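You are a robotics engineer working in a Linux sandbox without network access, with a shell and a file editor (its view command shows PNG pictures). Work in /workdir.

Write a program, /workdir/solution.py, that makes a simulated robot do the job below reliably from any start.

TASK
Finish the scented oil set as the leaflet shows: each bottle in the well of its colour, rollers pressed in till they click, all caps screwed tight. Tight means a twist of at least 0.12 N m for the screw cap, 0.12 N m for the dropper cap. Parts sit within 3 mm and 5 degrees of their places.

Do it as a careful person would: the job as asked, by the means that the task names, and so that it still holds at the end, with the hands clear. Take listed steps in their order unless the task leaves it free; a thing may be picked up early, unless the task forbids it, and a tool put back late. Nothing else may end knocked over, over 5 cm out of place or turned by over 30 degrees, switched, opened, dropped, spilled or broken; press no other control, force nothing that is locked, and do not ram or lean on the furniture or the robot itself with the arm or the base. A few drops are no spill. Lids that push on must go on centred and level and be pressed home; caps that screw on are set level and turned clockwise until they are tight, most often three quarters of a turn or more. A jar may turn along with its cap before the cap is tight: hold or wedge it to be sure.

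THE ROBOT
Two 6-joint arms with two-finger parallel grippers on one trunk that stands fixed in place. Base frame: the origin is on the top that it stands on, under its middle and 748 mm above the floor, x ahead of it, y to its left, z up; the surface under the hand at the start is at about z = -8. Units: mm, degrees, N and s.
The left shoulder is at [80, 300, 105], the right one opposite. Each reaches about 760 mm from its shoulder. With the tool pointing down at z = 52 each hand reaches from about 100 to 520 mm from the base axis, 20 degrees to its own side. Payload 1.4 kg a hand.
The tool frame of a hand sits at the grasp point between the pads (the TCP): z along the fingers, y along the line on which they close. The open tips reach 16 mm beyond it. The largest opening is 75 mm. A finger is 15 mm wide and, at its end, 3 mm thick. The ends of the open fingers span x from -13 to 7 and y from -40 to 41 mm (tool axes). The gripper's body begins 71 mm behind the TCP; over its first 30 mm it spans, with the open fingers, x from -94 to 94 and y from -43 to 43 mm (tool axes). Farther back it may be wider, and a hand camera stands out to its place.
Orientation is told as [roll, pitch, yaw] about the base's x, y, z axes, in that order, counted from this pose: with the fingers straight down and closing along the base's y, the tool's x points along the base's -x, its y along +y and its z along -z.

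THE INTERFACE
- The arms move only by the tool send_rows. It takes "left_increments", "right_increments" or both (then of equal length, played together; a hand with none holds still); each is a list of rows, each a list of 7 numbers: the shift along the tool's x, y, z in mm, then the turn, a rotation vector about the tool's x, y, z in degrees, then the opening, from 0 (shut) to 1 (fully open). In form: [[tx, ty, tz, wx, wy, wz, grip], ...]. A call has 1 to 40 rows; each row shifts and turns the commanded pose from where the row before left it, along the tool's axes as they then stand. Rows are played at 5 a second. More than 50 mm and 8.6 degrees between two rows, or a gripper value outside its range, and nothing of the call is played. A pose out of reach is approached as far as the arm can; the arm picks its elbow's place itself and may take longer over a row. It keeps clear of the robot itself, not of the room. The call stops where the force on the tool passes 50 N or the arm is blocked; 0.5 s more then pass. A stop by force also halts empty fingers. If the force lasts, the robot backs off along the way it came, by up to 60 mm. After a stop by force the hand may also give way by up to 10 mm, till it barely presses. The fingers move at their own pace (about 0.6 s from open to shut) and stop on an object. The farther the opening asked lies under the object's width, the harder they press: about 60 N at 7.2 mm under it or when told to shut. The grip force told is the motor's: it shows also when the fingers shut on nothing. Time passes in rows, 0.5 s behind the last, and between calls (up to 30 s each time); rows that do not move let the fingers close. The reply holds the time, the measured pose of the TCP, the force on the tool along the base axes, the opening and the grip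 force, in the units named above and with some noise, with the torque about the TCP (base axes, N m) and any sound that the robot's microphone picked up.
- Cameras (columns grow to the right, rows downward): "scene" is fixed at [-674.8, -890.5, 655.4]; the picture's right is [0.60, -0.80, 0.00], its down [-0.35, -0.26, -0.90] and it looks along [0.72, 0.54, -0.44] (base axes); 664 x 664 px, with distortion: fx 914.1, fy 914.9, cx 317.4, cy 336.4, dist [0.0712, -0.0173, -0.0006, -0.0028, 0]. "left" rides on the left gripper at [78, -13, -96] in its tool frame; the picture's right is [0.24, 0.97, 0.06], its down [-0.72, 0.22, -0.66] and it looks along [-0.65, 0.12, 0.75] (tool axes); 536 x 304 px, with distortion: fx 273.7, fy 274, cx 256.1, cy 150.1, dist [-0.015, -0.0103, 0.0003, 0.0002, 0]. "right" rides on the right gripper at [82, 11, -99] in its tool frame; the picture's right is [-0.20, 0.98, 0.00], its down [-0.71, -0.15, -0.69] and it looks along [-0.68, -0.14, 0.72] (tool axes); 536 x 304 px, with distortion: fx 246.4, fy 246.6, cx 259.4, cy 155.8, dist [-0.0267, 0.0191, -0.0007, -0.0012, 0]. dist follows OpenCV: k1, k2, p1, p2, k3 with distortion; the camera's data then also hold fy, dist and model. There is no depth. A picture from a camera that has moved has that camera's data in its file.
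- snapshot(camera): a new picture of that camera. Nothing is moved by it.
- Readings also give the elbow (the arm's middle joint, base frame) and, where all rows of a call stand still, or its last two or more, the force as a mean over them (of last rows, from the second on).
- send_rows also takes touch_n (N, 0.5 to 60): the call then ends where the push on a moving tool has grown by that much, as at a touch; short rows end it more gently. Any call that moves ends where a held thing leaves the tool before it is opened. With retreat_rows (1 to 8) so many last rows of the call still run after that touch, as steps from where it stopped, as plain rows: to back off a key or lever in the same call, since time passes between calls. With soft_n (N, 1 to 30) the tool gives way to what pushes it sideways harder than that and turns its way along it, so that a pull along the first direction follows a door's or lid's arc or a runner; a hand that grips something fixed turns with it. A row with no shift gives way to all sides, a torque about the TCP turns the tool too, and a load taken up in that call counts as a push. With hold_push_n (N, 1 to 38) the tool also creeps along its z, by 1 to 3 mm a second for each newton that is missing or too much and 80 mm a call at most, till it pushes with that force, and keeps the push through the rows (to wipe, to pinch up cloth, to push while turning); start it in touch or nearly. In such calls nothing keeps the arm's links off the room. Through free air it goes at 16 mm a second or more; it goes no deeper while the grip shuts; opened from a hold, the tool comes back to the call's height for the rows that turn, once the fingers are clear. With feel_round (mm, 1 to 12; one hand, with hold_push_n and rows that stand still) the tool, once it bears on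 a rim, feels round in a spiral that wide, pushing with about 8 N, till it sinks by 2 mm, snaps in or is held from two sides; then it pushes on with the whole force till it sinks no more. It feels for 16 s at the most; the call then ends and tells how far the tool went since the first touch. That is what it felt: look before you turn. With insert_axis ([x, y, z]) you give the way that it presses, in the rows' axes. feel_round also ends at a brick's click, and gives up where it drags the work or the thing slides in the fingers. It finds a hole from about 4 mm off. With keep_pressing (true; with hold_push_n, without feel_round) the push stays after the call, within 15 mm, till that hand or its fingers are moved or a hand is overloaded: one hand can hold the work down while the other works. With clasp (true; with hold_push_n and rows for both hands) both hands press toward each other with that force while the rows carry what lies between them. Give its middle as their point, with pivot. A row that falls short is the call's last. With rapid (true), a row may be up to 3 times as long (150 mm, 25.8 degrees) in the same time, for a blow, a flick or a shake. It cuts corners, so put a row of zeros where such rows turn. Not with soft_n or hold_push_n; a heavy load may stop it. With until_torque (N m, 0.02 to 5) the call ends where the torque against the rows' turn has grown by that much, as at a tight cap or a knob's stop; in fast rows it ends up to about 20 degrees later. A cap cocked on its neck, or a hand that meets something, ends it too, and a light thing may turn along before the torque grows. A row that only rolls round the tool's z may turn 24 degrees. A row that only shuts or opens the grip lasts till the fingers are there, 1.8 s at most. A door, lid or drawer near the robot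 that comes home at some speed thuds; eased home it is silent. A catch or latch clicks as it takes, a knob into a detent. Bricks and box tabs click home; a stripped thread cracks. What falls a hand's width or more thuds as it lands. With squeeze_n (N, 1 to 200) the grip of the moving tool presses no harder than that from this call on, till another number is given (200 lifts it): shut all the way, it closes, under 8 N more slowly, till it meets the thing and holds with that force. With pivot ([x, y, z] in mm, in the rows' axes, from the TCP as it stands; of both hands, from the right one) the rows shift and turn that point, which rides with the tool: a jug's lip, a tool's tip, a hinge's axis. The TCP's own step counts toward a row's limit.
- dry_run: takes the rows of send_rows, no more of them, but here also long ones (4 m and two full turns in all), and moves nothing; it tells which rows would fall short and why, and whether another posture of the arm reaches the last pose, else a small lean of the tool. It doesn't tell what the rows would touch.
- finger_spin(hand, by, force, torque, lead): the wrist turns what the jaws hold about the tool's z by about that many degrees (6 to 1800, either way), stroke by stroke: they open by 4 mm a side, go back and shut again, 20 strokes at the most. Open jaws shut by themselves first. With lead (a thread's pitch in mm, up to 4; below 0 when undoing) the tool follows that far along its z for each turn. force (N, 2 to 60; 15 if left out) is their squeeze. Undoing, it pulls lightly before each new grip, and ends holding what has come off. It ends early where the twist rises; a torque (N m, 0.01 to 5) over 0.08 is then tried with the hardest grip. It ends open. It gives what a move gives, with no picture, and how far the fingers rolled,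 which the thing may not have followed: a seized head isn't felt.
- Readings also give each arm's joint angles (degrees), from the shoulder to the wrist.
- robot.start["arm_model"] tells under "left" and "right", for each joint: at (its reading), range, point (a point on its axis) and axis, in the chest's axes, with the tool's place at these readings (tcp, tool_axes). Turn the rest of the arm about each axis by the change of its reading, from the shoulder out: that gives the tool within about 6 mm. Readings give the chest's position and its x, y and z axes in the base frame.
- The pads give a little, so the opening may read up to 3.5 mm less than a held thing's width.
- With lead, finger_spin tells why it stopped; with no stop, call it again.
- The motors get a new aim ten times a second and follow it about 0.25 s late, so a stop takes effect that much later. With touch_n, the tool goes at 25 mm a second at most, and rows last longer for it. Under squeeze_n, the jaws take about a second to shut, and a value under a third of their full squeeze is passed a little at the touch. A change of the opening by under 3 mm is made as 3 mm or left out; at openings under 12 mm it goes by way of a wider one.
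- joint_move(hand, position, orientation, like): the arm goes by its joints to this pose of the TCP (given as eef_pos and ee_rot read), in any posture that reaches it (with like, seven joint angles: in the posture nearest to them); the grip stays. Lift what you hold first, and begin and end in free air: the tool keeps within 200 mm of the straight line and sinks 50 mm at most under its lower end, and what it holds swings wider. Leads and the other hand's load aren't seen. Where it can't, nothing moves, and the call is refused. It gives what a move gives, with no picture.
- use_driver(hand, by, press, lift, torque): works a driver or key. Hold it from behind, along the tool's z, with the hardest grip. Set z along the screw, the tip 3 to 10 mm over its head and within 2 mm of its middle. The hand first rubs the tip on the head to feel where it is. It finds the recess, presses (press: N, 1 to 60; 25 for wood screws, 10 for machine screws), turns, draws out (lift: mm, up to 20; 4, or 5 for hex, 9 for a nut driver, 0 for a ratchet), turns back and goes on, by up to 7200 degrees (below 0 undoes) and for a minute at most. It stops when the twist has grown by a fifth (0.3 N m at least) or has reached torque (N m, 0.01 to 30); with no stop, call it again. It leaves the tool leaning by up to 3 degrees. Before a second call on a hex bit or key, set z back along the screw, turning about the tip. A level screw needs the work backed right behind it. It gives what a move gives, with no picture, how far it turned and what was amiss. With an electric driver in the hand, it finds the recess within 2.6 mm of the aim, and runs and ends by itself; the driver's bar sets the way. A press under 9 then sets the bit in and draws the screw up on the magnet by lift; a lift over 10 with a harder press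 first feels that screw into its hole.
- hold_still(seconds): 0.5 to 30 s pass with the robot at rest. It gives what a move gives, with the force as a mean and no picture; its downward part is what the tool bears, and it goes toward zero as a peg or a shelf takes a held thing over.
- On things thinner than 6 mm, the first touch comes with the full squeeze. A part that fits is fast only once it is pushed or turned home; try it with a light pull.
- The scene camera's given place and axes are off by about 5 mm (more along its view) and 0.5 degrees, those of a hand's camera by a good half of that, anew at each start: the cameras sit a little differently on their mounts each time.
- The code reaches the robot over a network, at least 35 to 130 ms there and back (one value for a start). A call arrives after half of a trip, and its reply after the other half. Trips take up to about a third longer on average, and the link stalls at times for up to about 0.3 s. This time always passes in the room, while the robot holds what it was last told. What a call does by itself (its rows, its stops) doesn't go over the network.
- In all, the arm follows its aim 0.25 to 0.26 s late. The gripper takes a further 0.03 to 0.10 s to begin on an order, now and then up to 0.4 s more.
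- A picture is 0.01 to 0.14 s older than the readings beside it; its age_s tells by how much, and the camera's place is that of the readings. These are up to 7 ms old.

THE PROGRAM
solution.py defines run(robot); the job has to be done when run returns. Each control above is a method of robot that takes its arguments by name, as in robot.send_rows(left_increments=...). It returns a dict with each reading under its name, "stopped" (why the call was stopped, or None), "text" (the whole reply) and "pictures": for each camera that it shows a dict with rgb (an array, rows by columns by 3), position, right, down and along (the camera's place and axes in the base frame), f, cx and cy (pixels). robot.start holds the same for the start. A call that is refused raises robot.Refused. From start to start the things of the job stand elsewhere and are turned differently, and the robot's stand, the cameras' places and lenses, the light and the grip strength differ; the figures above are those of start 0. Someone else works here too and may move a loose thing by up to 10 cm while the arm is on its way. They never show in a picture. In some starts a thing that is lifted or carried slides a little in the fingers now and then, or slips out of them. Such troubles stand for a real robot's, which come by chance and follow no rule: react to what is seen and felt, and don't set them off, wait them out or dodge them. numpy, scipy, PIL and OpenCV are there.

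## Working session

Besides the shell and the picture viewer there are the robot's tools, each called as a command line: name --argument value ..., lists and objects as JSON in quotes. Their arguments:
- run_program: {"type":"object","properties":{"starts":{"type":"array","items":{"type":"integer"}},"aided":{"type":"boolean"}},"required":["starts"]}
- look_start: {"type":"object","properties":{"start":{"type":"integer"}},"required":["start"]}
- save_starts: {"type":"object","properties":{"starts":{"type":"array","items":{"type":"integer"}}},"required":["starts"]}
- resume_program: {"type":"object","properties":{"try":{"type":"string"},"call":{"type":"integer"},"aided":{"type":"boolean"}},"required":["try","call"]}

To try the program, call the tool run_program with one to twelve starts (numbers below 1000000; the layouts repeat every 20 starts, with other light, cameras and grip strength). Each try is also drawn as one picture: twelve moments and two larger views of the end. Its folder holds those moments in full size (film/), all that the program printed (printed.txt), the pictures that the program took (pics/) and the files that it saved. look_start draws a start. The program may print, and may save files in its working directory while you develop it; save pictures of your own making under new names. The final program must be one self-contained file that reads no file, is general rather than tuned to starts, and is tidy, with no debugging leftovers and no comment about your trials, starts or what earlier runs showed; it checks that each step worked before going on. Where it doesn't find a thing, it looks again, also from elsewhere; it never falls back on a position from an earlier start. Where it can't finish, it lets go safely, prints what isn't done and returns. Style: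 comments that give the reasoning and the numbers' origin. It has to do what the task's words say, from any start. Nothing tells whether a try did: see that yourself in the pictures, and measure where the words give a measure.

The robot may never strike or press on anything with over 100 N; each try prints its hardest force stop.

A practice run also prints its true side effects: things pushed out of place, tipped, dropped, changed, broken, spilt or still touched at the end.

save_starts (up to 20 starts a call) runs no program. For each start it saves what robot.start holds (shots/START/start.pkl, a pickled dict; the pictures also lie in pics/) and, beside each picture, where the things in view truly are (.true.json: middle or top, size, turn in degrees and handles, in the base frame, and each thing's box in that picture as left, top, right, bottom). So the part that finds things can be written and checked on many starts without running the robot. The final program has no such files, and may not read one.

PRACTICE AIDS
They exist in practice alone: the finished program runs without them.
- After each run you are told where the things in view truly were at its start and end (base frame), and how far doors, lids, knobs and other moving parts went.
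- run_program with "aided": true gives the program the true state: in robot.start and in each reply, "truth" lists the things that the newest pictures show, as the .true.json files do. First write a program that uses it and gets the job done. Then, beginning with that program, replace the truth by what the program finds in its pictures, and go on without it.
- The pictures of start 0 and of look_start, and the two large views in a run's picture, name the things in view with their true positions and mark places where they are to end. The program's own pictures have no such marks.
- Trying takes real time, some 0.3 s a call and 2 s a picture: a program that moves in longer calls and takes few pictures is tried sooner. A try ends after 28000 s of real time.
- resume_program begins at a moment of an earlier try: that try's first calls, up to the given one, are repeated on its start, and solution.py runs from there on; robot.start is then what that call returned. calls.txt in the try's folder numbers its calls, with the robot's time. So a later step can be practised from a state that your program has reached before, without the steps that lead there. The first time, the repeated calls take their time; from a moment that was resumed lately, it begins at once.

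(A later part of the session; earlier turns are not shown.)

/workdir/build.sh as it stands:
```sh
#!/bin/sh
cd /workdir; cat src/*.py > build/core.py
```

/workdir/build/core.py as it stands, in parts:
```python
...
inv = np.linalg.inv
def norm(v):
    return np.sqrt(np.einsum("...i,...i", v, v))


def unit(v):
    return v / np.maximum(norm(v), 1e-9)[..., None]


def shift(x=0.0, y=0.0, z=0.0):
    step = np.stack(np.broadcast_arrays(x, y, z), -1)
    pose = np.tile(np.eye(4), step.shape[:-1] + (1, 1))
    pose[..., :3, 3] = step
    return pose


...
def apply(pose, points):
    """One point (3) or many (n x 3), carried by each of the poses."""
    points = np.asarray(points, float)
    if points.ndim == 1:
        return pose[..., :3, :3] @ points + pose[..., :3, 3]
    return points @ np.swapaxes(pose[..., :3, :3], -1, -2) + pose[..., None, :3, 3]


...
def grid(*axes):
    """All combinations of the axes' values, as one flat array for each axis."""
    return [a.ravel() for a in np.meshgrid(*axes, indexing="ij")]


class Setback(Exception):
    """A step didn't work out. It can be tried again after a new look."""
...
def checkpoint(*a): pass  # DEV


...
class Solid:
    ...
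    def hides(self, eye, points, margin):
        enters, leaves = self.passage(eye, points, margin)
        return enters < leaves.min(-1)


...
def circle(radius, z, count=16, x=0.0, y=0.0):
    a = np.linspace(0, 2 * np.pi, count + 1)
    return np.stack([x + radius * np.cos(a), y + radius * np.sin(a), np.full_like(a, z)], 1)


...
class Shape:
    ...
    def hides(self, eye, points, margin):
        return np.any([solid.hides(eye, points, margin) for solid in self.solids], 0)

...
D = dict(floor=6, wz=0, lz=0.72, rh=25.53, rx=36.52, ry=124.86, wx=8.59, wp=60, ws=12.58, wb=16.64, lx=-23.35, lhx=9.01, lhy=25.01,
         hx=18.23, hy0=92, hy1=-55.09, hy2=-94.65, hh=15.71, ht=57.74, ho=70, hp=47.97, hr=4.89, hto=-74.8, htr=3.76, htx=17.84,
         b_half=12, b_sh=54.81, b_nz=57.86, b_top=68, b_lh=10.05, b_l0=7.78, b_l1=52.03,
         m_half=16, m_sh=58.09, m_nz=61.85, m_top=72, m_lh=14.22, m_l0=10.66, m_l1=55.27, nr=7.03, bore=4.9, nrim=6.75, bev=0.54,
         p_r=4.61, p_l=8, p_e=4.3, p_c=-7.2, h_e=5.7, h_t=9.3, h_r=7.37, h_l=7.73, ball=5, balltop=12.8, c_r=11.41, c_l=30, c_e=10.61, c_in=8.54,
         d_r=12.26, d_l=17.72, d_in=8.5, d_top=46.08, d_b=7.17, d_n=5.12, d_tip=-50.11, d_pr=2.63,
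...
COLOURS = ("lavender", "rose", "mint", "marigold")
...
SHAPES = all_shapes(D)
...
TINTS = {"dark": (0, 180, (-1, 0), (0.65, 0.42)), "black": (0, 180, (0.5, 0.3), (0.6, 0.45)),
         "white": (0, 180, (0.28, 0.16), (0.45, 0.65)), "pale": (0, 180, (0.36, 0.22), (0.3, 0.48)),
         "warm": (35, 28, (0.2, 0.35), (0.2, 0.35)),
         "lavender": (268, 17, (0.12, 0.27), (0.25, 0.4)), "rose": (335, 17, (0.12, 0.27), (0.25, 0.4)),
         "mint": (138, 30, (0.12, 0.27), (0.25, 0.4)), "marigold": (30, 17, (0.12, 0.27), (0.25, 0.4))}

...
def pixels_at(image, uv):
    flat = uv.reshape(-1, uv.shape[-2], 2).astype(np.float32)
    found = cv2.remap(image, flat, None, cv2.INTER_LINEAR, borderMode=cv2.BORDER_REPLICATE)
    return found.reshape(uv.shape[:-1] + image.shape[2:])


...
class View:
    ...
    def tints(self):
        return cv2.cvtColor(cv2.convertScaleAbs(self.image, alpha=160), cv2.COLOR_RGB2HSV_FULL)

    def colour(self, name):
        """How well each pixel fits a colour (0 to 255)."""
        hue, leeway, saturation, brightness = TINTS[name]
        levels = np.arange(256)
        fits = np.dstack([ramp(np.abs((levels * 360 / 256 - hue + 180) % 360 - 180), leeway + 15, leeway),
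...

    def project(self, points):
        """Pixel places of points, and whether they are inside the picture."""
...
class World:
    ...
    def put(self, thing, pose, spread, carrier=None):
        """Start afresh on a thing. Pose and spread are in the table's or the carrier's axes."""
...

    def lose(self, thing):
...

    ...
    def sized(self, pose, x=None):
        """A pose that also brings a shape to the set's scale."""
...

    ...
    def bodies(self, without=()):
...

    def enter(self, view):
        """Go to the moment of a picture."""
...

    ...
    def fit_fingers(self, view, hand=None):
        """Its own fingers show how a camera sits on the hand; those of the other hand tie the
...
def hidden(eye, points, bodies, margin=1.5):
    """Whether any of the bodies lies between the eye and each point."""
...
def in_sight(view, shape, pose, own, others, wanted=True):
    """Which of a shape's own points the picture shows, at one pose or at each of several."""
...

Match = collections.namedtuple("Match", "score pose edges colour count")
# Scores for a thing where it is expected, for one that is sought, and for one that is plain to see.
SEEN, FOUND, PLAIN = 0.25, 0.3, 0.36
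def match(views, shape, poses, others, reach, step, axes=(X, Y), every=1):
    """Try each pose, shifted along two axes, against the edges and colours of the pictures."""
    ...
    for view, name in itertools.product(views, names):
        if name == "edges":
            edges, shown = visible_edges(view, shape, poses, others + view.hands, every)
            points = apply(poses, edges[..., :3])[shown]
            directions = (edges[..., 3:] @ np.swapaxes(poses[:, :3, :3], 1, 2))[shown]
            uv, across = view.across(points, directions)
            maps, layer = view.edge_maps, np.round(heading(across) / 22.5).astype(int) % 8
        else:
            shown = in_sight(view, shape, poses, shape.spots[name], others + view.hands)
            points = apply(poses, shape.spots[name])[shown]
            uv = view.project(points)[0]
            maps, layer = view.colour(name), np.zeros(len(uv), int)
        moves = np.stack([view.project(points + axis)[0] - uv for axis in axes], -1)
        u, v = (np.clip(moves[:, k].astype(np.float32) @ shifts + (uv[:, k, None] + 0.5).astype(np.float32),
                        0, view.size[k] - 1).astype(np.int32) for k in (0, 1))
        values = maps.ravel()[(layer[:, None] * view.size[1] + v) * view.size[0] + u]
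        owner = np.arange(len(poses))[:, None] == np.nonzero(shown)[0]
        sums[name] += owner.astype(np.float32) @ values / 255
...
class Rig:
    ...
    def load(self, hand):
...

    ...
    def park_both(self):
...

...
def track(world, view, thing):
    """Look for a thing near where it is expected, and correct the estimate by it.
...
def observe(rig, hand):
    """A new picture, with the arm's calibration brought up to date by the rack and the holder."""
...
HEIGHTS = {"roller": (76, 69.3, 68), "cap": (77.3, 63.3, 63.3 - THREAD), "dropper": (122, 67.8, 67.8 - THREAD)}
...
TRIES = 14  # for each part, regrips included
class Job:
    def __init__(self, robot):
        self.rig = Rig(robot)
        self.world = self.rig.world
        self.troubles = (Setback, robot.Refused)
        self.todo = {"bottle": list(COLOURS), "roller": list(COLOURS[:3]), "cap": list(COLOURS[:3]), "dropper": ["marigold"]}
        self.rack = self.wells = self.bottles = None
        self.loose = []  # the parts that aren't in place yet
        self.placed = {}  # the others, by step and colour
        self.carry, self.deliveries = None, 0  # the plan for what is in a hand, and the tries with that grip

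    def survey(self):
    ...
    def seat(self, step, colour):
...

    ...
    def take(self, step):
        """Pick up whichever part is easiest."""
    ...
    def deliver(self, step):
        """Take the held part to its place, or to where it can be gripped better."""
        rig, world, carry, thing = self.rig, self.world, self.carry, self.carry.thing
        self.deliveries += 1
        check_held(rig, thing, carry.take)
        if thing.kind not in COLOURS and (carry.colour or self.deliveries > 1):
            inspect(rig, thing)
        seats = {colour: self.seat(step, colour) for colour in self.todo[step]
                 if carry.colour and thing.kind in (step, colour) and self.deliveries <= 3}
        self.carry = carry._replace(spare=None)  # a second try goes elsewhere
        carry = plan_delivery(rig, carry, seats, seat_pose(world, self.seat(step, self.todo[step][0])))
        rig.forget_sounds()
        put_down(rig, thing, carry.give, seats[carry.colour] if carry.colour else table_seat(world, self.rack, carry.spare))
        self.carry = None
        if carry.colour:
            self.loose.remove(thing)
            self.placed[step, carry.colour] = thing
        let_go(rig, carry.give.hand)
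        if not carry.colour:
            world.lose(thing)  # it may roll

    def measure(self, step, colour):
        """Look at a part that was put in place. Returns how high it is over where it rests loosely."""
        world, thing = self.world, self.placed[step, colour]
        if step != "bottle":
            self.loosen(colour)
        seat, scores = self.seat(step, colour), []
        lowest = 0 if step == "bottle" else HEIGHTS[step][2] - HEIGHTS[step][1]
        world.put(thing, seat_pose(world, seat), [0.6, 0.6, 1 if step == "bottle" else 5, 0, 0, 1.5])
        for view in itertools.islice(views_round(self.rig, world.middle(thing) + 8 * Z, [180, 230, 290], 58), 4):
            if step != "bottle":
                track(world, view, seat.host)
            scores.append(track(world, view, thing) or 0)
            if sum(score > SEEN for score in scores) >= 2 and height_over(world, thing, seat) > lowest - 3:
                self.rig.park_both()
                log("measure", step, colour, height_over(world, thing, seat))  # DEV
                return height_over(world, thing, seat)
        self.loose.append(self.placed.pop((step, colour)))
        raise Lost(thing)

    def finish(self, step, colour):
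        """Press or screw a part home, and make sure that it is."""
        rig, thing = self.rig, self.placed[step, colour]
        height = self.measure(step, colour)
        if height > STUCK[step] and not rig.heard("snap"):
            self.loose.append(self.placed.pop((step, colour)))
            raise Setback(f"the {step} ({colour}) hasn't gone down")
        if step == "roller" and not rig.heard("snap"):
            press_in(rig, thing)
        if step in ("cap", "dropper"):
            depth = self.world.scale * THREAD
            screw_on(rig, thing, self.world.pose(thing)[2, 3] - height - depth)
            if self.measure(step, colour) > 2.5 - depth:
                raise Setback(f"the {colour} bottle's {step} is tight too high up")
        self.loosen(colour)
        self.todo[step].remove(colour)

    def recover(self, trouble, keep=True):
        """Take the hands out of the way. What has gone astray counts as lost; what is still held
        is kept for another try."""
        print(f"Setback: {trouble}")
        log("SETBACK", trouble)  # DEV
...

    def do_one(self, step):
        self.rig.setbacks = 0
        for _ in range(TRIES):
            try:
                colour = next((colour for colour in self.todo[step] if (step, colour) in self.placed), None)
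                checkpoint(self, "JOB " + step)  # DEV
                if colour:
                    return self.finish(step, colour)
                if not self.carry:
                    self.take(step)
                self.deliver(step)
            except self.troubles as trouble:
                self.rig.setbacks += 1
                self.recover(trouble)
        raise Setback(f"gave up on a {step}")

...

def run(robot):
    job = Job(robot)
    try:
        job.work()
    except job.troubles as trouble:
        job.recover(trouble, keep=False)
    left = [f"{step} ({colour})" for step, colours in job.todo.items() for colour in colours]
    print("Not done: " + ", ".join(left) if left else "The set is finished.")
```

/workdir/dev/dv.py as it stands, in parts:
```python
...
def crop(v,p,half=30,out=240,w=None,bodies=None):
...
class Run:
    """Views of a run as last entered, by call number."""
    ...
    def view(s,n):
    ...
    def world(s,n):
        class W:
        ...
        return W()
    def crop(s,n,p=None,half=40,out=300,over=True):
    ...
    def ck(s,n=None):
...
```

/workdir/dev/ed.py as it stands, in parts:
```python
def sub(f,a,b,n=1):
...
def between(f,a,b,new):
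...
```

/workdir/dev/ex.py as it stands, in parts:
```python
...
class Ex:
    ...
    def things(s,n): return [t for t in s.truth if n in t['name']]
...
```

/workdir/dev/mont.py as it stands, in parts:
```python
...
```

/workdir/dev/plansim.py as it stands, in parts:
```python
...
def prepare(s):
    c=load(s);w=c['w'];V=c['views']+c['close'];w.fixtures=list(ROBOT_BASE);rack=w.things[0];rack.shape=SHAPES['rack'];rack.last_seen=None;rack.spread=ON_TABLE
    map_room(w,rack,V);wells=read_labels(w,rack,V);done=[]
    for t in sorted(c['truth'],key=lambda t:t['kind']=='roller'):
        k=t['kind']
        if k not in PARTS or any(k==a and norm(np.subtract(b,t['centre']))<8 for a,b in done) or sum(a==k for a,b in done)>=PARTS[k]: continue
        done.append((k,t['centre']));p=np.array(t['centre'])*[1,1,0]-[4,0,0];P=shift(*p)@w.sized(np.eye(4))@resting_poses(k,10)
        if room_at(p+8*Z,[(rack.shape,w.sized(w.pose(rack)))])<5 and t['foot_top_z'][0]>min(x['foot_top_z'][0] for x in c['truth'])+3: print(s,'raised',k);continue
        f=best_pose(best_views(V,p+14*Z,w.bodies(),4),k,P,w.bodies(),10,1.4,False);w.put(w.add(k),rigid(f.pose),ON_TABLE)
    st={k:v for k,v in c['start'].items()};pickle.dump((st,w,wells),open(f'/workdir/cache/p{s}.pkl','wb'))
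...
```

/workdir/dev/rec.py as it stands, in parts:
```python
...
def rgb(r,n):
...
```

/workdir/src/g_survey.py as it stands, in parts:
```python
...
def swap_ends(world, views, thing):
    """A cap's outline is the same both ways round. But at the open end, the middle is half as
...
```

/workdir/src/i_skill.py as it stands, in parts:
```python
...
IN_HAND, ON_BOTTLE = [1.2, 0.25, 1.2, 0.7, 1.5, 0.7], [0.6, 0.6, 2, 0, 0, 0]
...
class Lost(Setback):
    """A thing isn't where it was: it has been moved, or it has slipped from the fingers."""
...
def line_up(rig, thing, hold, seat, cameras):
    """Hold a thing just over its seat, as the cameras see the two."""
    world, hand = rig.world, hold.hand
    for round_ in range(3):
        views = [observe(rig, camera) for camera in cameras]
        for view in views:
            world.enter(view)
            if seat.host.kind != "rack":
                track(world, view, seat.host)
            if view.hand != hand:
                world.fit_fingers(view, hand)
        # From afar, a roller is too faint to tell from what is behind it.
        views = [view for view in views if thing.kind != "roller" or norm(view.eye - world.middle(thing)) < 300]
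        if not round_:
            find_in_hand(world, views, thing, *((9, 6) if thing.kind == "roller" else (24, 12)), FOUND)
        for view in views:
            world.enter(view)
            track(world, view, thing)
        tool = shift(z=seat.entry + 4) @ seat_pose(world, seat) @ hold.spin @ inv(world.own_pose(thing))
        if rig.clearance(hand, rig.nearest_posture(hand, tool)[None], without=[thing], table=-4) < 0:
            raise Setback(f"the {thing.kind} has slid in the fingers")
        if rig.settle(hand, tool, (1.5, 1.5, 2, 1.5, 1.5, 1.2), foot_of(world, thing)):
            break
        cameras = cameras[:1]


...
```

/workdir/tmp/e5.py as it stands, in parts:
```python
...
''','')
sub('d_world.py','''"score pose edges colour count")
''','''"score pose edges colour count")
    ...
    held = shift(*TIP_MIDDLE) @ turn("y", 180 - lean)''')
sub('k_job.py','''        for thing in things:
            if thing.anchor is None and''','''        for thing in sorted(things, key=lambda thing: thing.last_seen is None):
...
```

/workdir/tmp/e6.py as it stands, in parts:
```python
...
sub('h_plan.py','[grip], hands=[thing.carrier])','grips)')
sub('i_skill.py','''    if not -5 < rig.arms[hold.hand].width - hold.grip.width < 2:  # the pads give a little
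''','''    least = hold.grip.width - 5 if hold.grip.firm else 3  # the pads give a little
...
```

View /workdir/tmp/a.png

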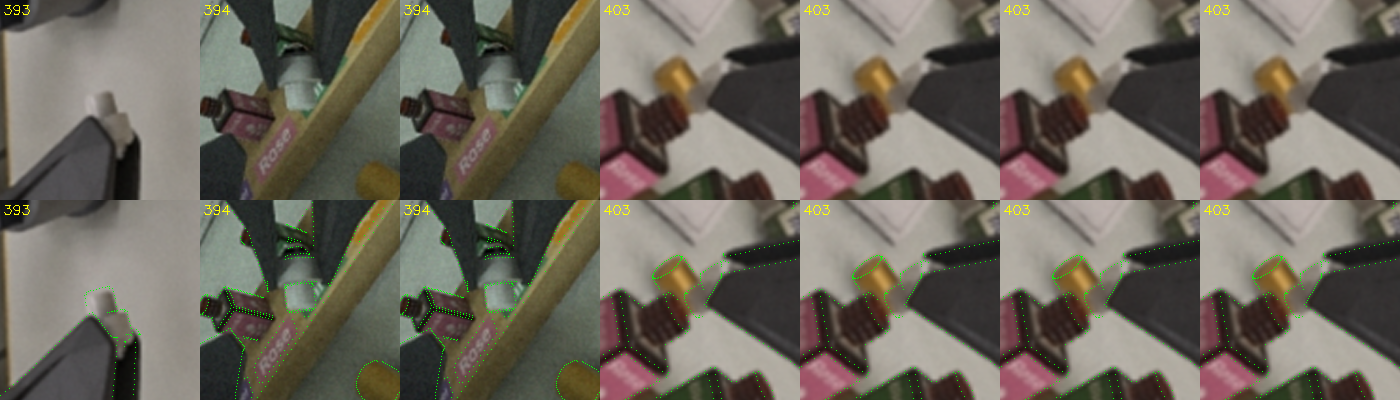

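```bash
cd /workdir; ./build.sh; cat > tmp/c2.py <<'E'
import sys;sys.path[:0]=['/workdir/build','/workdir/dev']
from dv import *
import glob
S=collections.defaultdict(list)
for d in sorted(glob.glob('runs/030_*')+glob.glob('runs/028_*')):
    R=Run('/workdir/'+d)
    for n in [n for n in R.V if 200<n<880][::4]:
        th=R.V[n][1];eye=R.V[n][0]['pose'][:3,3];v=None
        for i,(k,P,c) in enumerate(th):
            if k in('rack','holder') or norm(P[:3,3]-eye)>300: continue
            v=v or R.view(n);B=[(SHAPES[a],p) for j,(a,p,c) in enumerate(th) if j!=i]
            for name,sp in SHAPES[k].spots.items():
                sh=in_sight(v,SHAPES[k],P,sp,B+v.hands)
                if sh.sum()<6: continue
                uv=v.project(apply(P,sp[sh]))[0];t=np.median(v.tints[uv[:,1].round().astype(int),uv[:,0].round().astype(int)],0)/[256/360,255,160]
                S[k,name].append([*t,pixels_at(v.colour(name),uv).mean()/255])
for k in sorted(S):
    A=np.array(S[k]);print(k,len(A),'h',np.percentile(A[:,0],[3,50,97]).round(),'s',np.percentile(A[:,1],[3,50,97]).round(2),'v',np.percentile(A[:,2],[1,5,50,97]).round(2),'fit',np.percentile(A[:,3],[2,10,50]).round(2))
E
python3 tmp/c2.py
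```

```text
('cap', 'dark') 56 h [22. 37. 44.] s [0.21 0.79 0.98] v [0.14 0.16 0.31 0.89] fit [0.   0.   0.92]
('cap', 'warm') 137 h [37. 39. 44.] s [0.26 0.5  0.7 ] v [0.53 0.6  0.74 0.91] fit [0.48 0.65 0.83]
('dropper', 'black') 13 h [ 30.  80. 224.] s [0.03 0.04 0.09] v [0.22 0.22 0.28 0.37] fit [0.68 0.7  0.8 ]
('lavender', 'dark') 93 h [ 11.  24. 185.] s [0.07 0.18 0.31] v [0.21 0.23 0.35 0.55] fit [0.42 0.54 0.88]
('lavender', 'lavender') 112 h [ 79. 271. 296.] s [0.2  0.32 0.39] v [0.36 0.39 0.52 0.77] fit [0.11 0.31 0.57]
('marigold', 'dark') 83 h [ 8. 24. 44.] s [0.11 0.25 0.38] v [0.2  0.23 0.31 0.51] fit [0.48 0.64 0.91]
('marigold', 'marigold') 83 h [25. 32. 35.] s [0.38 0.73 0.85] v [0.45 0.54 0.74 1.  ] fit [0.57 0.82 1.  ]
('mint', 'dark') 111 h [13. 24. 47.] s [0.06 0.19 0.32] v [0.21 0.24 0.35 0.63] fit [0.37 0.54 0.87]
('mint', 'mint') 136 h [ 51. 108. 133.] s [0.19 0.33 0.4 ] v [0.32 0.36 0.46 0.69] fit [0.   0.19 0.5 ]
('roller', 'pale') 311 h [ 20.  54. 271.] s [0.01 0.05 0.12] v [0.4  0.54 0.88 1.13] fit [0.62 0.89 1.  ]
('rose', 'dark') 114 h [10. 23. 43.] s [0.08 0.19 0.34] v [0.21 0.24 0.34 0.6 ] fit [0.35 0.54 0.91]
('rose', 'rose') 124 h [  7. 341. 354.] s [0.26 0.38 0.44] v [0.43 0.49 0.64 0.95] fit [0.16 0.34 0.72]
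```

```bash
cd /workdir; cat > tmp/c3.py <<'E'
import sys;sys.path[:0]=['/workdir/build','/workdir/dev']
from dv import *
import glob
for d in sorted(glob.glob('runs/030_*'))[:5]:
    R=Run('/workdir/'+d);W=collections.defaultdict(list);H=collections.defaultdict(list)
    for n in [n for n in R.V if n<880][::3]:
        v=R.view(n);im=cv2.GaussianBlur(v.rgb.astype(np.float32),(0,0),.7);W[v.hand].append((im/v.image)[150,200])
        for i,(k,P,c) in enumerate(v.things):
            if k in COLOURS[:3] and norm(P[:3,3]-v.eye)<300:
                sp=SHAPES[k].spots[k];sh=in_sight(v,SHAPES[k],P,sp,[(SHAPES[a],p) for j,(a,p,c) in enumerate(v.things) if j!=i]+v.hands)
                uv=v.project(apply(P,sp[sh]))[0].round().astype(int);t=v.tints[uv[:,1],uv[:,0]]/[256/360,255,160];t[:,0]=(t[:,0]-TINTS[k][0]+180)%360-180;H[v.hand,k]+=list(t)
    for h in W:
        A=np.array(W[h]);print(d[-2:],h[0],*[np.percentile(x,[5,50,95]).round(2) for x in(A[:,0]/A[:,1],A[:,2]/A[:,1])],np.percentile(A[:,1],[5,50,95]).round(),*[f"{k[0]}{np.percentile(np.array(H[h,k])[:,0],[15,50,85]).astype(int)} s{np.median(np.array(H[h,k])[:,1]):.2f}" for k in COLOURS[:3] if H[h,k]])
R=Run('030_start28');v=R.view(662);P=[t[1] for t in v.things if t[0]=='mint'][0];uv=v.project(apply(P,SHAPES['mint'].spots['mint']))[0];c=uv.mean(0).astype(int)
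im=np.clip(v.image*200,0,255).astype(np.uint8)[:,:,::-1].copy();sh=in_sight(v,SHAPES['mint'],P,SHAPES['mint'].spots['mint'],[])
im=cv2.resize(im,None,fx=3,fy=3)
for p in uv[sh]: cv2.circle(im,tuple((p*3+1).astype(int).tolist()),1,(255,0,0),-1)
cv2.imwrite('tmp/a.png',im[max(c[1]*3-150,0):c[1]*3+150,max(c[0]*3-200,0):c[0]*3+200])
E
python3 tmp/c3.py
```

```text
22 l [0.95 0.96 1.01] [0.74 0.84 0.85] [146. 166. 180.] l[-2 10 68] s0.33 r[13 23 47] s0.38 m[-50 -25  -8] s0.38
22 r [1.02 1.03 1.06] [0.81 0.87 0.89] [153. 169. 179.] l[-6  0  9] s0.33 r[ 3 10 26] s0.36 m[-62 -18  -3] s0.31
24 l [1.06 1.08 1.11] [0.86 0.89 0.9 ] [119. 139. 153.] l[ -3  10 111] s0.30 r[10 16 37] s0.35 m[-49 -22 -10] s0.35
24 r [1.05 1.05 1.08] [0.89 0.92 0.93] [138. 150. 167.] l[-3 17 45] s0.28 r[ 9 17 26] s0.35 m[-48 -26  -8] s0.34
28 l [1.1  1.11 1.15] [0.8  0.81 0.84] [111. 126. 140.] l[-2  6 36] s0.34 r[-4  5 25] s0.38 m[-89 -46 -20] s0.32
28 r [1.1  1.11 1.13] [0.81 0.83 0.84] [108. 128. 142.] l[-2  9 29] s0.37 r[ 0  8 20] s0.41 m[-53 -35 -18] s0.35
30 l [1.03 1.04 1.07] [0.91 0.95 0.96] [137. 157. 170.] l[-3  3 59] s0.36 r[ 2  8 29] s0.41 m[-60 -26 -11] s0.35
30 r [0.91 0.91 0.95] [0.89 0.92 0.93] [131. 149. 165.] l[-8 -2 10] s0.37 r[-51   5  27] s0.33 m[-81 -18   0] s0.24
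31 l [0.99 0.99 1.03] [0.86 0.9  0.92] [144. 163. 185.] l[ 0 11 91] s0.32 r[12 24 39] s0.37 m[-77 -24  -3] s0.30
31 r [1.01 1.02 1.05] [0.74 0.85 0.86] [124. 155. 167.] l[-10  47  68] s0.23 r[12 19 25] s0.40 m[-60 -39 -20] s0.36
```

View /workdir/tmp/a.png

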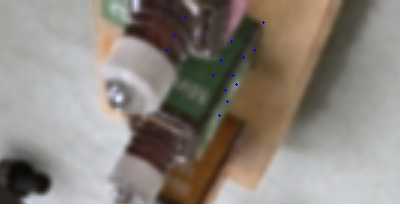

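```bash
cd /workdir; cat > tmp/e.py <<'E'
import sys;sys.path[:0]=['/workdir/dev']
from ed import *
f='d_world.py'
sub(f,'(268, 17,','(272, 21,');sub(f,'(335, 17,','(340, 21,');sub(f,'(138, 30,','(127, 38,')
sub(f,'''            shown = in_sight(view, shape, poses, shape.spots[name], others + view.hands)
''','''            shown = visible_spots(view, shape, poses, others + view.hands, name)
''')
sub(f,'Match = collections','''def visible_spots(view, shape, pose, others, name):
    """A spot that is seen at a grazing angle blends with what is behind it. Sunk a little
    into the thing, such a spot is still inside after 3 mm toward the eye."""
    eye, sunk = apply(inv(pose), view.eye)[..., None, :], shape.spots[name] * [0.93, 0.93, 1]
    facing = ~shape.hides(eye, sunk + 3 * unit(eye - sunk), 0)
    return in_sight(view, shape, pose, shape.spots[name], others, facing)


Match = collections''')
f='k_job.py'
sub(f,'''        self.loose.append(self.placed.pop((step, colour)))
        raise Lost(thing)
''','''        if step != "bottle":
            self.measure("bottle", colour)  # it may have gone with its bottle
        self.undo(step, colour)
        raise Lost(thing)

    def undo(self, step, colour):
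        """Count a part as loose again. What is fast on a bottle goes with it, unseen."""
        self.loose.append(self.placed.pop((step, colour)))
        self.todo[step] += [colour] * (colour not in self.todo[step])
        for rider in HEIGHTS if step == "bottle" else []:
            if (rider, colour) in self.placed:
                self.world.lose(self.placed[rider, colour])
''')
sub(f,'''            self.loose.append(self.placed.pop((step, colour)))
            raise Setback(f"the {step} ({colour}) hasn't''','''            self.undo(step, colour)
            raise Setback(f"the {step} ({colour}) hasn't''')
sub(f,'> 2.5 - depth','> -0.45 * depth')
sub(f,'''        self.todo[step].remove(colour)
''','''        self.todo[step].remove(colour)
        for rider, (_, _, home) in HEIGHTS.items():
            if (rider, colour) in self.placed and self.placed[rider, colour].anchor is None:
                pose = self.world.pose(self.bottles[colour]) @ shift(z=self.world.scale * home)
                self.world.put(self.placed[rider, colour], pose, ON_BOTTLE)
''')
sub(f,'''            self.carry = None
        # The hand''','''            self.carry = None
        elif astray in self.bottles.values() and astray.kind not in self.todo["bottle"]:
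            self.todo["bottle"].append(astray.kind)
        # The hand''')
sub(f,'self.rack = self.wells = self.bottles = None','self.rack, self.wells, self.bottles = None, {}, {}')
between(f,'    def do_one(','def run(','''    def advance(self):
        """Do the next thing that is due. Returns whether that has finished a part."""
        step = next(step for step, colours in self.todo.items() if colours)
        colour = next((colour for colour in self.todo[step] if (step, colour) in self.placed), None)
        checkpoint(self, "JOB " + step)  # DEV
        if colour and not self.carry:
            self.finish(step, colour)
            return True
        if not self.carry:
            self.take(step)
        self.deliver(step)
        return False

    def work(self):
        if self.rack is None:  # DEV
            self.survey()
        tries = 0
        while any(self.todo.values()):
            if (tries := tries + 1) > TRIES:
                raise Setback("too many tries for one part")
            try:
                if self.advance():
                    tries = self.rig.setbacks = 0
            except self.troubles as trouble:
                self.rig.setbacks += 1
                self.recover(trouble)
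        self.rig.park_both()


''')
f='i_skill.py'
sub(f,'''        views = [observe(rig, camera) for camera in cameras]
''','''        views, scores = [observe(rig, camera) for camera in cameras], []
''')
sub(f,'''                track(world, view, seat.host)
            if view.hand != hand:
                world.fit_fingers(view, hand)
''','''                scores.append(track(world, view, seat.host))
            if view.hand != hand:
                world.fit_fingers(view, hand)
        if max((score for score in scores if score is not None), default=1) < SEEN / 2:
            raise Lost(seat.host)
''')
E
python3 tmp/e.py; sed -i 's/map_room(w,rack,V)/find_holder(w,V)/' dev/plansim.py; dev/use; python3 -m pyflakes build/core.py 2>/dev/null | head; python3 -c "
import sys;sys.path[:0]=['build','dev']
from dv import *
R=Run('030_start28');job=R.ck(695);w=job.world
v=R.view(662);t=job.bottles['mint'];print(match([v],t.shape,w.sized(w.pose(t))[None],w.bodies([t]),2,.5)[0::2])
c=job.carry.thing;v=R.view(656);w.enter(v);print(swap_ends(w,[v],c),swap_ends(w,[v],c))"
```

```text
(np.float64(0.3087627799881817), np.float64(0.40777247660868876), np.float64(103.0))
True False
```

run_program --starts '[21,25,27,29,33,34]' --aided true

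```text
start 21: the program ran to its end; ended at 1848 s after 1127 calls; force stops 0; side effects: none; picture: runs/033_start21/film.png
truly, at the start (base frame, mm): lavender oil bottle middle [395.0, 20.0, 26.0], turned -30.0 degrees; rose oil bottle middle [107.0, 36.0, 26.0], turned -64.0 degrees; mint oil bottle middle [203.0, 186.0, 26.0], turned 46.0 degrees; marigold oil bottle middle [219.0, 346.0, 28.0], turned 151.0 degrees; roller insert middle [298.0, -158.0, -1.0], turned 56.0 degrees; screw cap middle [25.0, -171.0, 3.0], turned -101.0 degrees; screw cap middle [270.0, -230.0, 3.0], turned -120.0 degrees; roller insert middle [380.0, -268.0, 0.0], turned -133.0 degrees; screw cap middle [403.0, -79.0, 3.0], turned 57.0 degrees; dropper cap middle [204.0, -115.0, 4.0], turned -150.0 degrees; mint jar middle [650.0, -415.0, 62.0], turned -107.0 degrees; leaflet middle [581.0, -50.0, 133.0], turned -98.0 degrees; camomile jar middle [681.0, 474.0, 62.0], turned -30.0 degrees; lavender jar middle [676.0, -553.0, 54.0], turned -94.0 degrees
truly, at the end (base frame, mm): lavender oil bottle middle [318.0, 105.0, 32.0], turned -2.0 degrees; rose oil bottle middle [316.0, 44.0, 32.0], turned -3.0 degrees; mint oil bottle middle [313.0, -18.0, 32.0], turned 177.0 degrees; marigold oil bottle middle [311.0, -78.0, 34.0], turned 87.0 degrees; roller insert middle [316.0, 44.0, 70.0], turned 165.0 degrees; screw cap middle [25.0, -171.0, 3.0], turned -101.0 degrees; roller insert middle [313.0, -18.0, 70.0], turned 153.0 degrees; screw cap middle [270.0, -230.0, 3.0], turned -120.0 degrees; roller insert middle [166.0, 59.0, 0.0], turned -91.0 degrees; screw cap middle [403.0, -79.0, 3.0], turned 57.0 degrees; dropper cap middle [204.0, -115.0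, 4.0], turned -150.0 degrees; mint jar middle [650.0, -415.0, 62.0], turned -107.0 degrees
cut
{'roller': ['lavender'], 'cap': ['lavender', 'rose', 'mint'], 'dropper': ['marigold']} 1340

start 25: the program ran to its end; ended at 2260 s after 1420 calls; force stops 0; side effects: none; picture: runs/033_start25/film.png
truly, at the start (base frame, mm): lavender oil bottle middle [82.0, 125.0, 29.0], turned 166.0 degrees; rose oil bottle middle [167.0, 189.0, 29.0], turned -163.0 degrees; mint oil bottle middle [166.0, 32.0, 29.0], turned -67.0 degrees; marigold oil bottle middle [299.0, 151.0, 31.0], turned 115.0 degrees; roller insert middle [147.0, -155.0, 2.0], turned 68.0 degrees; screw cap middle [148.0, -207.0, 6.0], turned -37.0 degrees; screw cap middle [204.0, -377.0, 6.0], turned -100.0 degrees; roller insert middle [138.0, -87.0, 2.0], turned -105.0 degrees; screw cap middle [372.0, -311.0, 6.0], turned -54.0 degrees; dropper cap middle [328.0, -72.0, 7.0], turned 7.0 degrees; camomile jar middle [568.0, 393.0, 71.0], turned -110.0 degrees; leaflet middle [554.0, -126.0, 127.0], turned -99.0 degrees; mint jar middle [606.0, -473.0, 71.0], turned -70.0 degrees; lavender jar middle [544.0, -624.0, 60.0], turned -46.0 degrees
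truly, at the end (base frame, mm): lavender oil bottle middle [239.0, 8.0, 35.0], turned 177.0 degrees; rose oil bottle middle [238.0, -53.0, 35.0], turned -4.0 degrees; mint oil bottle middle [236.0, -115.0, 35.0], turned -94.0 degrees; marigold oil bottle middle [235.0, -176.0, 37.0], turned 87.0 degrees; screw cap middle [236.0, -115.0, 73.0], turned 151.0 degrees; screw cap middle [239.0, 8.0, 73.0], turned -171.0 degrees; screw cap middle [238.0, -53.0, 73.0], turned 124.0 degrees; dropper cap middle [235.0, -176.0, 60.0], turned 78.0 degrees; lavender jar middle [544.0, -624.0, 60.0], turned -46.0 degrees; mint jar middle [606.0, -473.0, 71.0], turned -70.0 degrees
{} 1658

start 27: the program ran to its end; ended at 2084 s after 1366 calls; force stops 0; side effects: none; picture: runs/033_start27/film.png
truly, at the start (base frame, mm): lavender oil bottle middle [201.0, 226.0, 24.0], turned 56.0 degrees; rose oil bottle middle [234.0, 368.0, 24.0], turned 57.0 degrees; mint oil bottle middle [372.0, 203.0, 24.0], turned -36.0 degrees; marigold oil bottle middle [77.0, 425.0, 25.0], turned -99.0 degrees; roller insert middle [353.0, 89.0, -1.0], turned -78.0 degrees; screw cap middle [152.0, 162.0, 2.0], turned 155.0 degrees; roller insert middle [226.0, -253.0, -1.0], turned 71.0 degrees; screw cap middle [258.0, -5.0, 2.0], turned 46.0 degrees; roller insert middle [428.0, 65.0, -1.0], turned -92.0 degrees; screw cap middle [471.0, -237.0, 2.0], turned -82.0 degrees; dropper cap middle [132.0, 90.0, 3.0], turned -158.0 degrees; leaflet middle [623.0, 119.0, 131.0], turned -78.0 degrees; lavender jar middle [673.0, -317.0, 53.0], turned -35.0 degrees; mint jar middle [754.0, -205.0, 68.0], turned -59.0 degrees; camomile jar middle [550.0, 680.0, 68.0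], turned -52.0 degrees
truly, at the end (base frame, mm): lavender oil bottle middle [277.0, 241.0, 29.0], turned -172.0 degrees; rose oil bottle middle [287.0, 186.0, 29.0], turned 97.0 degrees; mint oil bottle middle [297.0, 130.0, 29.0], turned 8.0 degrees; marigold oil bottle middle [307.0, 74.0, 31.0], turned -82.0 degrees; screw cap middle [277.0, 241.0, 64.0], turned -102.0 degrees; screw cap middle [297.0, 130.0, 64.0], turned -40.0 degrees; screw cap middle [287.0, 186.0, 64.0], turned 14.0 degrees; dropper cap middle [307.0, 74.0, 52.0], turned 33.0 degrees; camomile jar middle [550.0, 680.0, 68.0], turned -52.0 degrees
{} 1564

start 29: the program ran to its end; ended at 2050 s after 1310 calls; force stops 0; side effects: none; picture: runs/033_start29/film.png
truly, at the start (base frame, mm): lavender oil bottle middle [489.0, 178.0, 35.0], turned -43.0 degrees; rose oil bottle middle [351.0, 298.0, 35.0], turned -166.0 degrees; mint oil bottle middle [474.0, 133.0, 35.0], turned 86.0 degrees; marigold oil bottle middle [621.0, 331.0, 38.0], turned -131.0 degrees; screw cap middle [396.0, 3.0, 12.0], turned -20.0 degrees; roller insert middle [182.0, 20.0, 8.0], turned -58.0 degrees; screw cap middle [255.0, 101.0, 12.0], turned -122.0 degrees; roller insert middle [400.0, 81.0, 8.0], turned -58.0 degrees; screw cap middle [123.0, -75.0, 12.0], turned -4.0 degrees; dropper cap middle [387.0, -293.0, 13.0], turned -128.0 degrees; mint jar middle [604.0, -403.0, 76.0], turned -153.0 degrees; lavender jar middle [620.0, -561.0, 67.0], turned -138.0 degrees; leaflet middle [655.0, -22.0, 141.0], turned -95.0 degrees
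truly, at the end (base frame, mm): lavender oil bottle middle [370.0, 152.0, 42.0], turned -12.0 degrees; rose oil bottle middle [359.0, 90.0, 42.0], turned 167.0 degrees; mint oil bottle middle [348.0, 27.0, 42.0], turned 78.0 degrees; marigold oil bottle middle [337.0, -35.0, 44.0], turned -102.0 degrees; screw cap middle [359.0, 90.0, 81.0], turned -70.0 degrees; screw cap middle [348.0, 27.0, 81.0], turned 24.0 degrees; screw cap middle [370.0, 152.0, 81.0], turned -58.0 degrees; dropper cap middle [337.0, -35.0, 67.0], turned 69.0 degrees; mint jar middle [604.0, -403.0, 76.0], turned -153.0 degrees; lavender jar middle [620.0, -561.0, 67.0], turned -138.0 degrees
{} 1536

start 33: the program ran to its end; ended at 2236 s after 1401 calls; force stops 0; side effects: none; picture: runs/033_start33/film.png
truly, at the start (base frame, mm): lavender oil bottle middle [317.0, 72.0, 33.0], turned -40.0 degrees; rose oil bottle middle [246.0, 342.0, 33.0], turned -104.0 degrees; marigold oil bottle middle [358.0, 463.0, 36.0], turned 43.0 degrees; roller insert middle [116.0, 80.0, 5.0], turned 119.0 degrees; screw cap middle [391.0, -173.0, 9.0], turned 33.0 degrees; roller insert middle [299.0, 3.0, 5.0], turned 72.0 degrees; screw cap middle [391.0, 45.0, 9.0], turned -56.0 degrees; roller insert middle [217.0, -183.0, 5.0], turned -104.0 degrees; screw cap middle [279.0, -140.0, 9.0], turned 93.0 degrees; dropper cap middle [105.0, -101.0, 10.0], turned -125.0 degrees; leaflet middle [524.0, 150.0, 138.0], turned -72.0 degrees; lavender jar middle [703.0, -386.0, 64.0], turned -13.0 degrees; mint jar middle [724.0, -228.0, 73.0], turned -109.0 degrees; camomile jar middle [465.0, 707.0, 73.0], turned -22.0 degrees
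truly, at the end (base frame, mm): rose oil bottle middle [219.0, 124.0, 40.0], turned -78.0 degrees; mint oil bottle middle [236.0, 62.0, 40.0], turned 12.0 degrees; marigold oil bottle middle [252.0, 0.0, 42.0], turned -77.0 degrees; screw cap middle [219.0, 124.0, 80.0], turned 95.0 degrees; screw cap middle [236.0, 62.0, 80.0], turned 41.0 degrees; dropper cap middle [252.0, 0.0, 66.0], turned 162.0 degrees; camomile jar middle [465.0, 707.0, 73.0], turned -22.0 degrees; leaflet middle [524.0, 150.0, 138.0], turned -72.0 degrees
{} 1689

start 34: the program ran to its end; ended at 2270 s after 1429 calls; force stops 0; side effects: none; picture: runs/033_start34/film.png
truly, at the start (base frame, mm): lavender oil bottle middle [222.0, -110.0, 34.0], turned 172.0 degrees; rose oil bottle middle [414.0, -55.0, 34.0], turned 99.0 degrees; mint oil bottle middle [240.0, -11.0, 34.0], turned 112.0 degrees; marigold oil bottle middle [379.0, 223.0, 36.0], turned -76.0 degrees; roller insert middle [423.0, 107.0, 6.0], turned 79.0 degrees; screw cap middle [433.0, -411.0, 10.0], turned 15.0 degrees; screw cap middle [475.0, -241.0, 10.0], turned 145.0 degrees; roller insert middle [209.0, -350.0, 6.0], turned 65.0 degrees; screw cap middle [300.0, -442.0, 10.0], turned 42.0 degrees; dropper cap middle [219.0, -280.0, 11.0], turned -27.0 degrees; mint jar middle [682.0, -427.0, 72.0], turned -138.0 degrees; camomile jar middle [666.0, 503.0, 72.0], turned -47.0 degrees; leaflet middle [642.0, -39.0, 130.0], turned -90.0 degrees; lavender jar middle [629.0, -581.0, 66.0], turned -35.0 degrees
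truly, at the end (base frame, mm): lavender oil bottle middle [326.0, 116.0, 40.0], turned 173.0 degrees; rose oil bottle middle [321.0, 52.0, 40.0], turned 173.0 degrees; mint oil bottle middle [317.0, -12.0, 40.0], turned 173.0 degrees; marigold oil bottle middle [312.0, -76.0, 43.0], turned 174.0 degrees; screw cap middle [317.0, -12.0, 81.0], turned -112.0 degrees; screw cap middle [326.0, 116.0, 81.0], turned -134.0 degrees; screw cap middle [321.0, 52.0, 81.0], turned -66.0 degrees; dropper cap middle [312.0, -76.0, 67.0], turned -125.0 degrees
{} 1693
```

```bash
cd /workdir; cat > dev/sb <<'E'
#!/usr/bin/env python3
"""sb RUN: only setbacks, taps, odd heights"""
import sys,subprocess,re
for l in subprocess.run(['/workdir/dev/sm',*sys.argv[1:]],capture_output=True,text=True).stdout.splitlines():
    n,*r=re.split(r' (?=\d+:)',l);print(n,*[x for x in r if '!' in x or re.search(r'taps\d\d|h[2-9]|h1\.[3-9]',x)])
E
chmod +x dev/sb; dev/sb 033 | cut -c1-600; dev/sm 033_start21 | cut -c1-1200; grep SETBACK runs/033_start21/log.txt | cut -c1-150
```

```text
033_start21 456:!roller doesn't go in taps22 h-0.3 646:!roller doesn't go in taps22 h-0.3 724:!roller isn't where 1050:!roller isn't where 1068:!roller isn't where 1106:!roller isn't where 1122:!roller isn't where
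033_start25 482:!right stopped: right hand 1242:dro>mar r-72 m11 h1.7 h-7.0
033_start27
033_start29
033_start33
033_start34 213:!rose has slid in fingers h-0.0 591:!roller isn't where 671:!roller has slid in fingers h-0.5 1133:!no free way right h-1.4 h-6.0
033_start21 202:ros>ros l0 m13 taps1 h-0.2 249:lav>lav l-15 m13 h-0.2 292:mar>mar l-15 m13 taps1 h0.7 339:min>min l0 m13 h0.1 389:rol>min r64 m11 456:!roller doesn't go in taps22 h-0.3 541:rol>spare r90 m9 584:rol>min l-72 m11 646:!roller doesn't go in taps22 h-0.3 719:rol>spare r-145 m6 724:!roller isn't where 879:rol>spare r-145 m6 1045:rol>lav r-72 m11 1050:!roller isn't where 1063:rol>lav l-72 m11 1068:!roller isn't where 1101:rol>lav r-72 m8 1106:!roller isn't where 1119:rol>lav l-72 m12 1122:!roller isn't where
456 SETBACK the roller doesn't go in
646 SETBACK the roller doesn't go in
724 SETBACK the roller isn't where it was
1050 SETBACK the roller isn't where it was
1068 SETBACK the roller isn't where it was
1106 SETBACK the roller isn't where it was
1122 SETBACK the roller isn't where it was
```

```bash
cd /workdir; dev/lg 033_start21 719 1125 | grep -v "finger\|lower\|tap\|CHECK\|PRINT\|settle" | cut -c1-100 | awk 'NR<16 || NR>36' | head -70; dev/tr 033_start21 roller 700 | cut -c1-500
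```

```text
719 plan roller [381. -270. 7.] 6.18 right lean -145 slack 7 w 21 5.27 6.38 16 [171. 72.]
722 right roller [.22 .22 .95] 86 0 [0. 0. 0. 0. 0. 0.]
722 again .27 [8.18 -10.01 0.]
724 right roller [.23 .24 .95] 89 0 [0. 0. 0. 0. 0. 0.]
724 again .23 [8.56 -9.9 0.]
724 SETBACK the roller isn't where it was
731 confirm roller [381. -270. 8.] [.28 0. 0.] 0 [8. 4. -0.] 100
733 confirm roller [381. -270. 8.] [.46 .29 .82] 147 [-2. -4. -0.] -90
735 confirm roller [381. -270. 8.] [.4 0. 0.] 0 [-3. 0. -0.] -100
737 confirm roller [381. -270. 8.] [.26 0. 0.] 0 [7. -12. -0.] 170
739 confirm roller [381. -270. 8.] [.36 .29 .79] 139 [-0. -2. -0.] -79
751 confirm roller [389. -272. 8.] [.38 .28 .83] 136 [-6. -1. 0.] -86
753 confirm roller [389. -272. 8.] [.47 0. 0.] 0 [-9. 1. 0.] -90
755 confirm roller [389. -272. 8.] [.21 0. 0.] 0 [4. -9. 0.] 70
757 confirm roller [389. -272. 8.] [.29 0. 0.] 0 [1. 5. 0.] 100
869 confirm roller [747. -618. 8.] [.12 0. 0.] 0 [-11. -8. 0.] 150
873 confirm roller [385. -271. 8.] [.3 0. 0.] 0 [8. -8. 0.] 70
875 confirm roller [385. -271. 8.] [.49 .3 .94] 147 [-2. -2. 0.] -81
877 confirm roller [385. -271. 8.] [.53 0. 0.] 0 [-6. 0. 0.] -90
877 right roller [.25 .27 .89] 137 4 [.02 3.73 -.5 .37 0. -0.]
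877 right roller [.26 .28 .86] 147 87 [-.39 -.58 .36 -3.03 -0. 0.]
877 right roller [.22 .23 .9] 90 0 [0. -0. 0. 0. 0. -0.]
879 plan roller [383. -271. 8.] 6.5 right lean -145 slack 7 w 21 5.49 6.55 16 [171. 72.]
882 right roller [.27 .27 .96] 144 0 [0. .09 -.21 1.4 -0. -0.]
884 right roller [.24 .25 .95] 113 0 [0. 0. 0. 0. 0. 0.]
884 again .27 [6.68 -9.31 0.]
887 right roller [.32 .33 .95] 106 6 [-.02 1.7 -4.33 3.54 0. -0.]
889 gripped 14.6 21.24
890 deliver 0 [171. 72.]
893 inhand .15 .18 [-5.25 4.5 3.]
893 right roller [.47 .48 .96] 101 36 [-1.97 2.81 -1.31 .67 .15 -.02]
896 right roller [.47 .48 .95] 94 4 [-1.79 -0. -.1 .35 .2 .01]
898 right roller [.49 .5 .95] 95 36 [-4.83 .32 .02 -.13 -.15 -.01]
904 down roller 3.08
911 confirm roller [175. 73. 8.] [.23 0. 0.] 0 [-13. 4. 5.] 0
913 confirm roller [175. 73. 8.] [.36 0. 0.] 0 [-12. -10. -0.] 110
915 confirm roller [175. 73. 8.] [.17 0. 0.] 0 [5. 13. -0.] 0
917 confirm roller [175. 73. 8.] [.23 0. 0.] 0 [-11. 3. -0.] 60
919 confirm roller [175. 73. 8.] [.46 .29 .97] 151 [-6. -12. -0.] 13
933 confirm roller [42. -585. 8.] [.05 0. 0.] 0 [-9. -12. 0.] 80
937 confirm roller [167. 55. 8.] [.35 0. 0.] 0 [-4. 2. 0.] 90
939 confirm roller [167. 55. 8.] [.49 .28 .97] 135 [0. -0. 0.] -49
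941 confirm roller [167. 55. 8.] [.4 .29 .97] 140 [3. 2. 0.] 19
943 confirm roller [167. 55. 8.] [.54 0. 0.] 0 [-1. 2. 0.] -50
945 confirm roller [167. 55. 8.] [.49 .27 .97] 142 [2. -2. 0.] -40
1009 confirm roller [629. -427. 8.] [.29 0. 0.] 0 [-8. 6. 5.] 0
1011 confirm roller [629. -427. 8.] [.4 0. 0.] 0 [-4. 4. 0.] -100
1013 confirm roller [629. -427. 8.] [.26 .26 .97] 132 [9. -8. 0.] -54
1015 confirm roller [629. -427. 8.] [.26 0. 0.] 0 [-4. 13. 0.] -150
1017 confirm roller [629. -427. 8.] [.32 .28 .97] 141 [-15. 14. 0.] -136
1019 confirm roller [-87. -617. 8.] [.23 0. 0.] 0 [-2. 3. 0.] -80
1021 confirm roller [-87. -617. 8.] [.29 0. 0.] 0 [-12. 6. 0.] -110
1023 confirm roller [-87. -617. 8.] [.31 0. 0.] 0 [0. -4. 0.] 160
1025 confirm roller [-87. -617. 8.] [.19 0. 0.] 0 [2. 3. 0.] 160
1027 confirm roller [-87. -617. 8.] [.35 0. 0.] 0 [-5. 8. 0.] 150
1029 confirm roller [747. -576. 8.] [.15 0. 0.] 0 [-1. 8. 0.] -160
1031 confirm roller [747. -576. 8.] [.3 0. 0.] 0 [1. -13. 0.] 70
1033 confirm roller [747. -576. 8.] [.23 0. 0.] 0 [9. -12. 0.] -80
1035 confirm roller [747. -576. 8.] [.12 0. 0.] 0 [3. -4. 0.] 20
1039 confirm roller [164. 57. 13.] [.41 0. 0.] 0 [1. 1. -5.] 100
1041 confirm roller [164. 57. 13.] [.48 .27 .97] 133 [5. -3. -5.] -40
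1043 confirm roller [164. 57. 13.] [.38 0. 0.] 0 [3. -3. -5.] 0
1043 left roller [.32 .33 .97] 136 7 [.03 2.32 3.44 7.19 0. -0.]
1043 left roller [.2 .2 .97] 136 0 [0. 0. 0. -0. 0. 0.]
1043 left roller [.26 .27 .97] 136 6 [.14 .35 -.62 -.43 0. 0.]
1045 plan roller [168. 59. 7.] 10.98 right lean -72 slack 11 w 15 5.29 6.48 1 lavender
1048 right roller [.22 .22 .97] 142 0 [0. 0. 0. 0. 0. -0.]
1048 again .42 [-2.95 -.21 0.]
1050 right roller [.24 .25 .97] 142 0 [0. 0. 0. 0. 0. 0.]
1050 again .24 [.86 -1.66 0.]
4-887x124 [380,-268,0] t132; 507-1122x201 [316,44,71] t0; 558-893x2 [177,71,12] t134; 687-1122x51 [313,-18,71] t0; 896-898x2 [177,68,5] t134; 911-1122x55 [166,59,0] t134
```

```bash
cd /workdir; cat > tmp/w1.py <<'E'
import sys;sys.path[:0]=['/workdir/dev']
from plansim import *
C=[]
for s in range(20):
    c=load(s);w=c['w'];V=c['views']+c['close'];P=w.sized(w.pose(w.things[0]));o=[]
    for k,half in zip((1.5,.5,-.5,-1.5),(D['ws'],)*3+(D['wb'],)):
        m=np.array([D['wx'],k*D['wp'],D['rh']]);pts=apply(P,m+np.stack(grid(*[np.arange(2-half,half-1.9,1)]*2,[0]),1));p=apply(P,m)
        vs=sorted([v for v in V if v.project(pts)[1].all() and not hidden(v.eye,pts,v.hands).any()],key=lambda v:-unit(v.eye-p)[2])[:5]
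        o.append([int(pixels_at(v.colour('pale'),v.project(pts)[0]).sum()/255) for v in vs])
        if (s,k) in((6,.5),(12,-1.5)): C+=[crop(v,p,30,170) for v in vs[:4]]
    print(s,[int(np.median(x)) for x in o],[x for x in o if np.median(x)>20])
cv2.imwrite('tmp/a.png',np.hstack(C))
E
python3 tmp/w1.py
```

```text
0 [47, 74, 72, 300] [[88, 62, 47, 34, 47], [101, 74, 75, 62, 20], [135, 72, 114, 38, 25], [101, 318, 300, 371, 172]]
1 [0, 0, 0, 0] []
2 [0, 0, 0, 0] []
3 [0, 0, 0, 84] [[0, 17, 84, 159, 143]]
4 [1, 0, 0, 24] [[57, 0, 24, 116, 0]]
5 [0, 0, 0, 0] []
6 [12, 209, 1, 68] [[180, 177, 244, 214, 209], [68, 217, 153, 0, 36]]
7 [0, 0, 0, 0] []
8 [1, 1, 0, 0] []
9 [0, 0, 0, 0] []
10 [61, 3, 11, 119] [[62, 138, 48, 13, 61], [336, 0, 0, 138, 119]]
11 [0, 0, 0, 0] []
12 [0, 0, 0, 199] [[120, 243, 211, 196, 199]]
13 [0, 0, 0, 0] []
14 [37, 36, 45, 201] [[0, 43, 12, 52, 37], [154, 30, 59, 0, 36], [70, 111, 45, 3, 39], [55, 160, 293, 229, 201]]
15 [28, 18, 0, 1] [[68, 77, 28, 16, 19]]
16 [0, 0, 0, 0] []
17 [0, 0, 0, 0] []
18 [0, 0, 0, 0] []
19 [185, 167, 181, 214] [[236, 14, 192, 185, 121], [5, 239, 181, 167, 139], [0, 241, 181, 192, 121], [214, 403, 36, 264, 142]]
```

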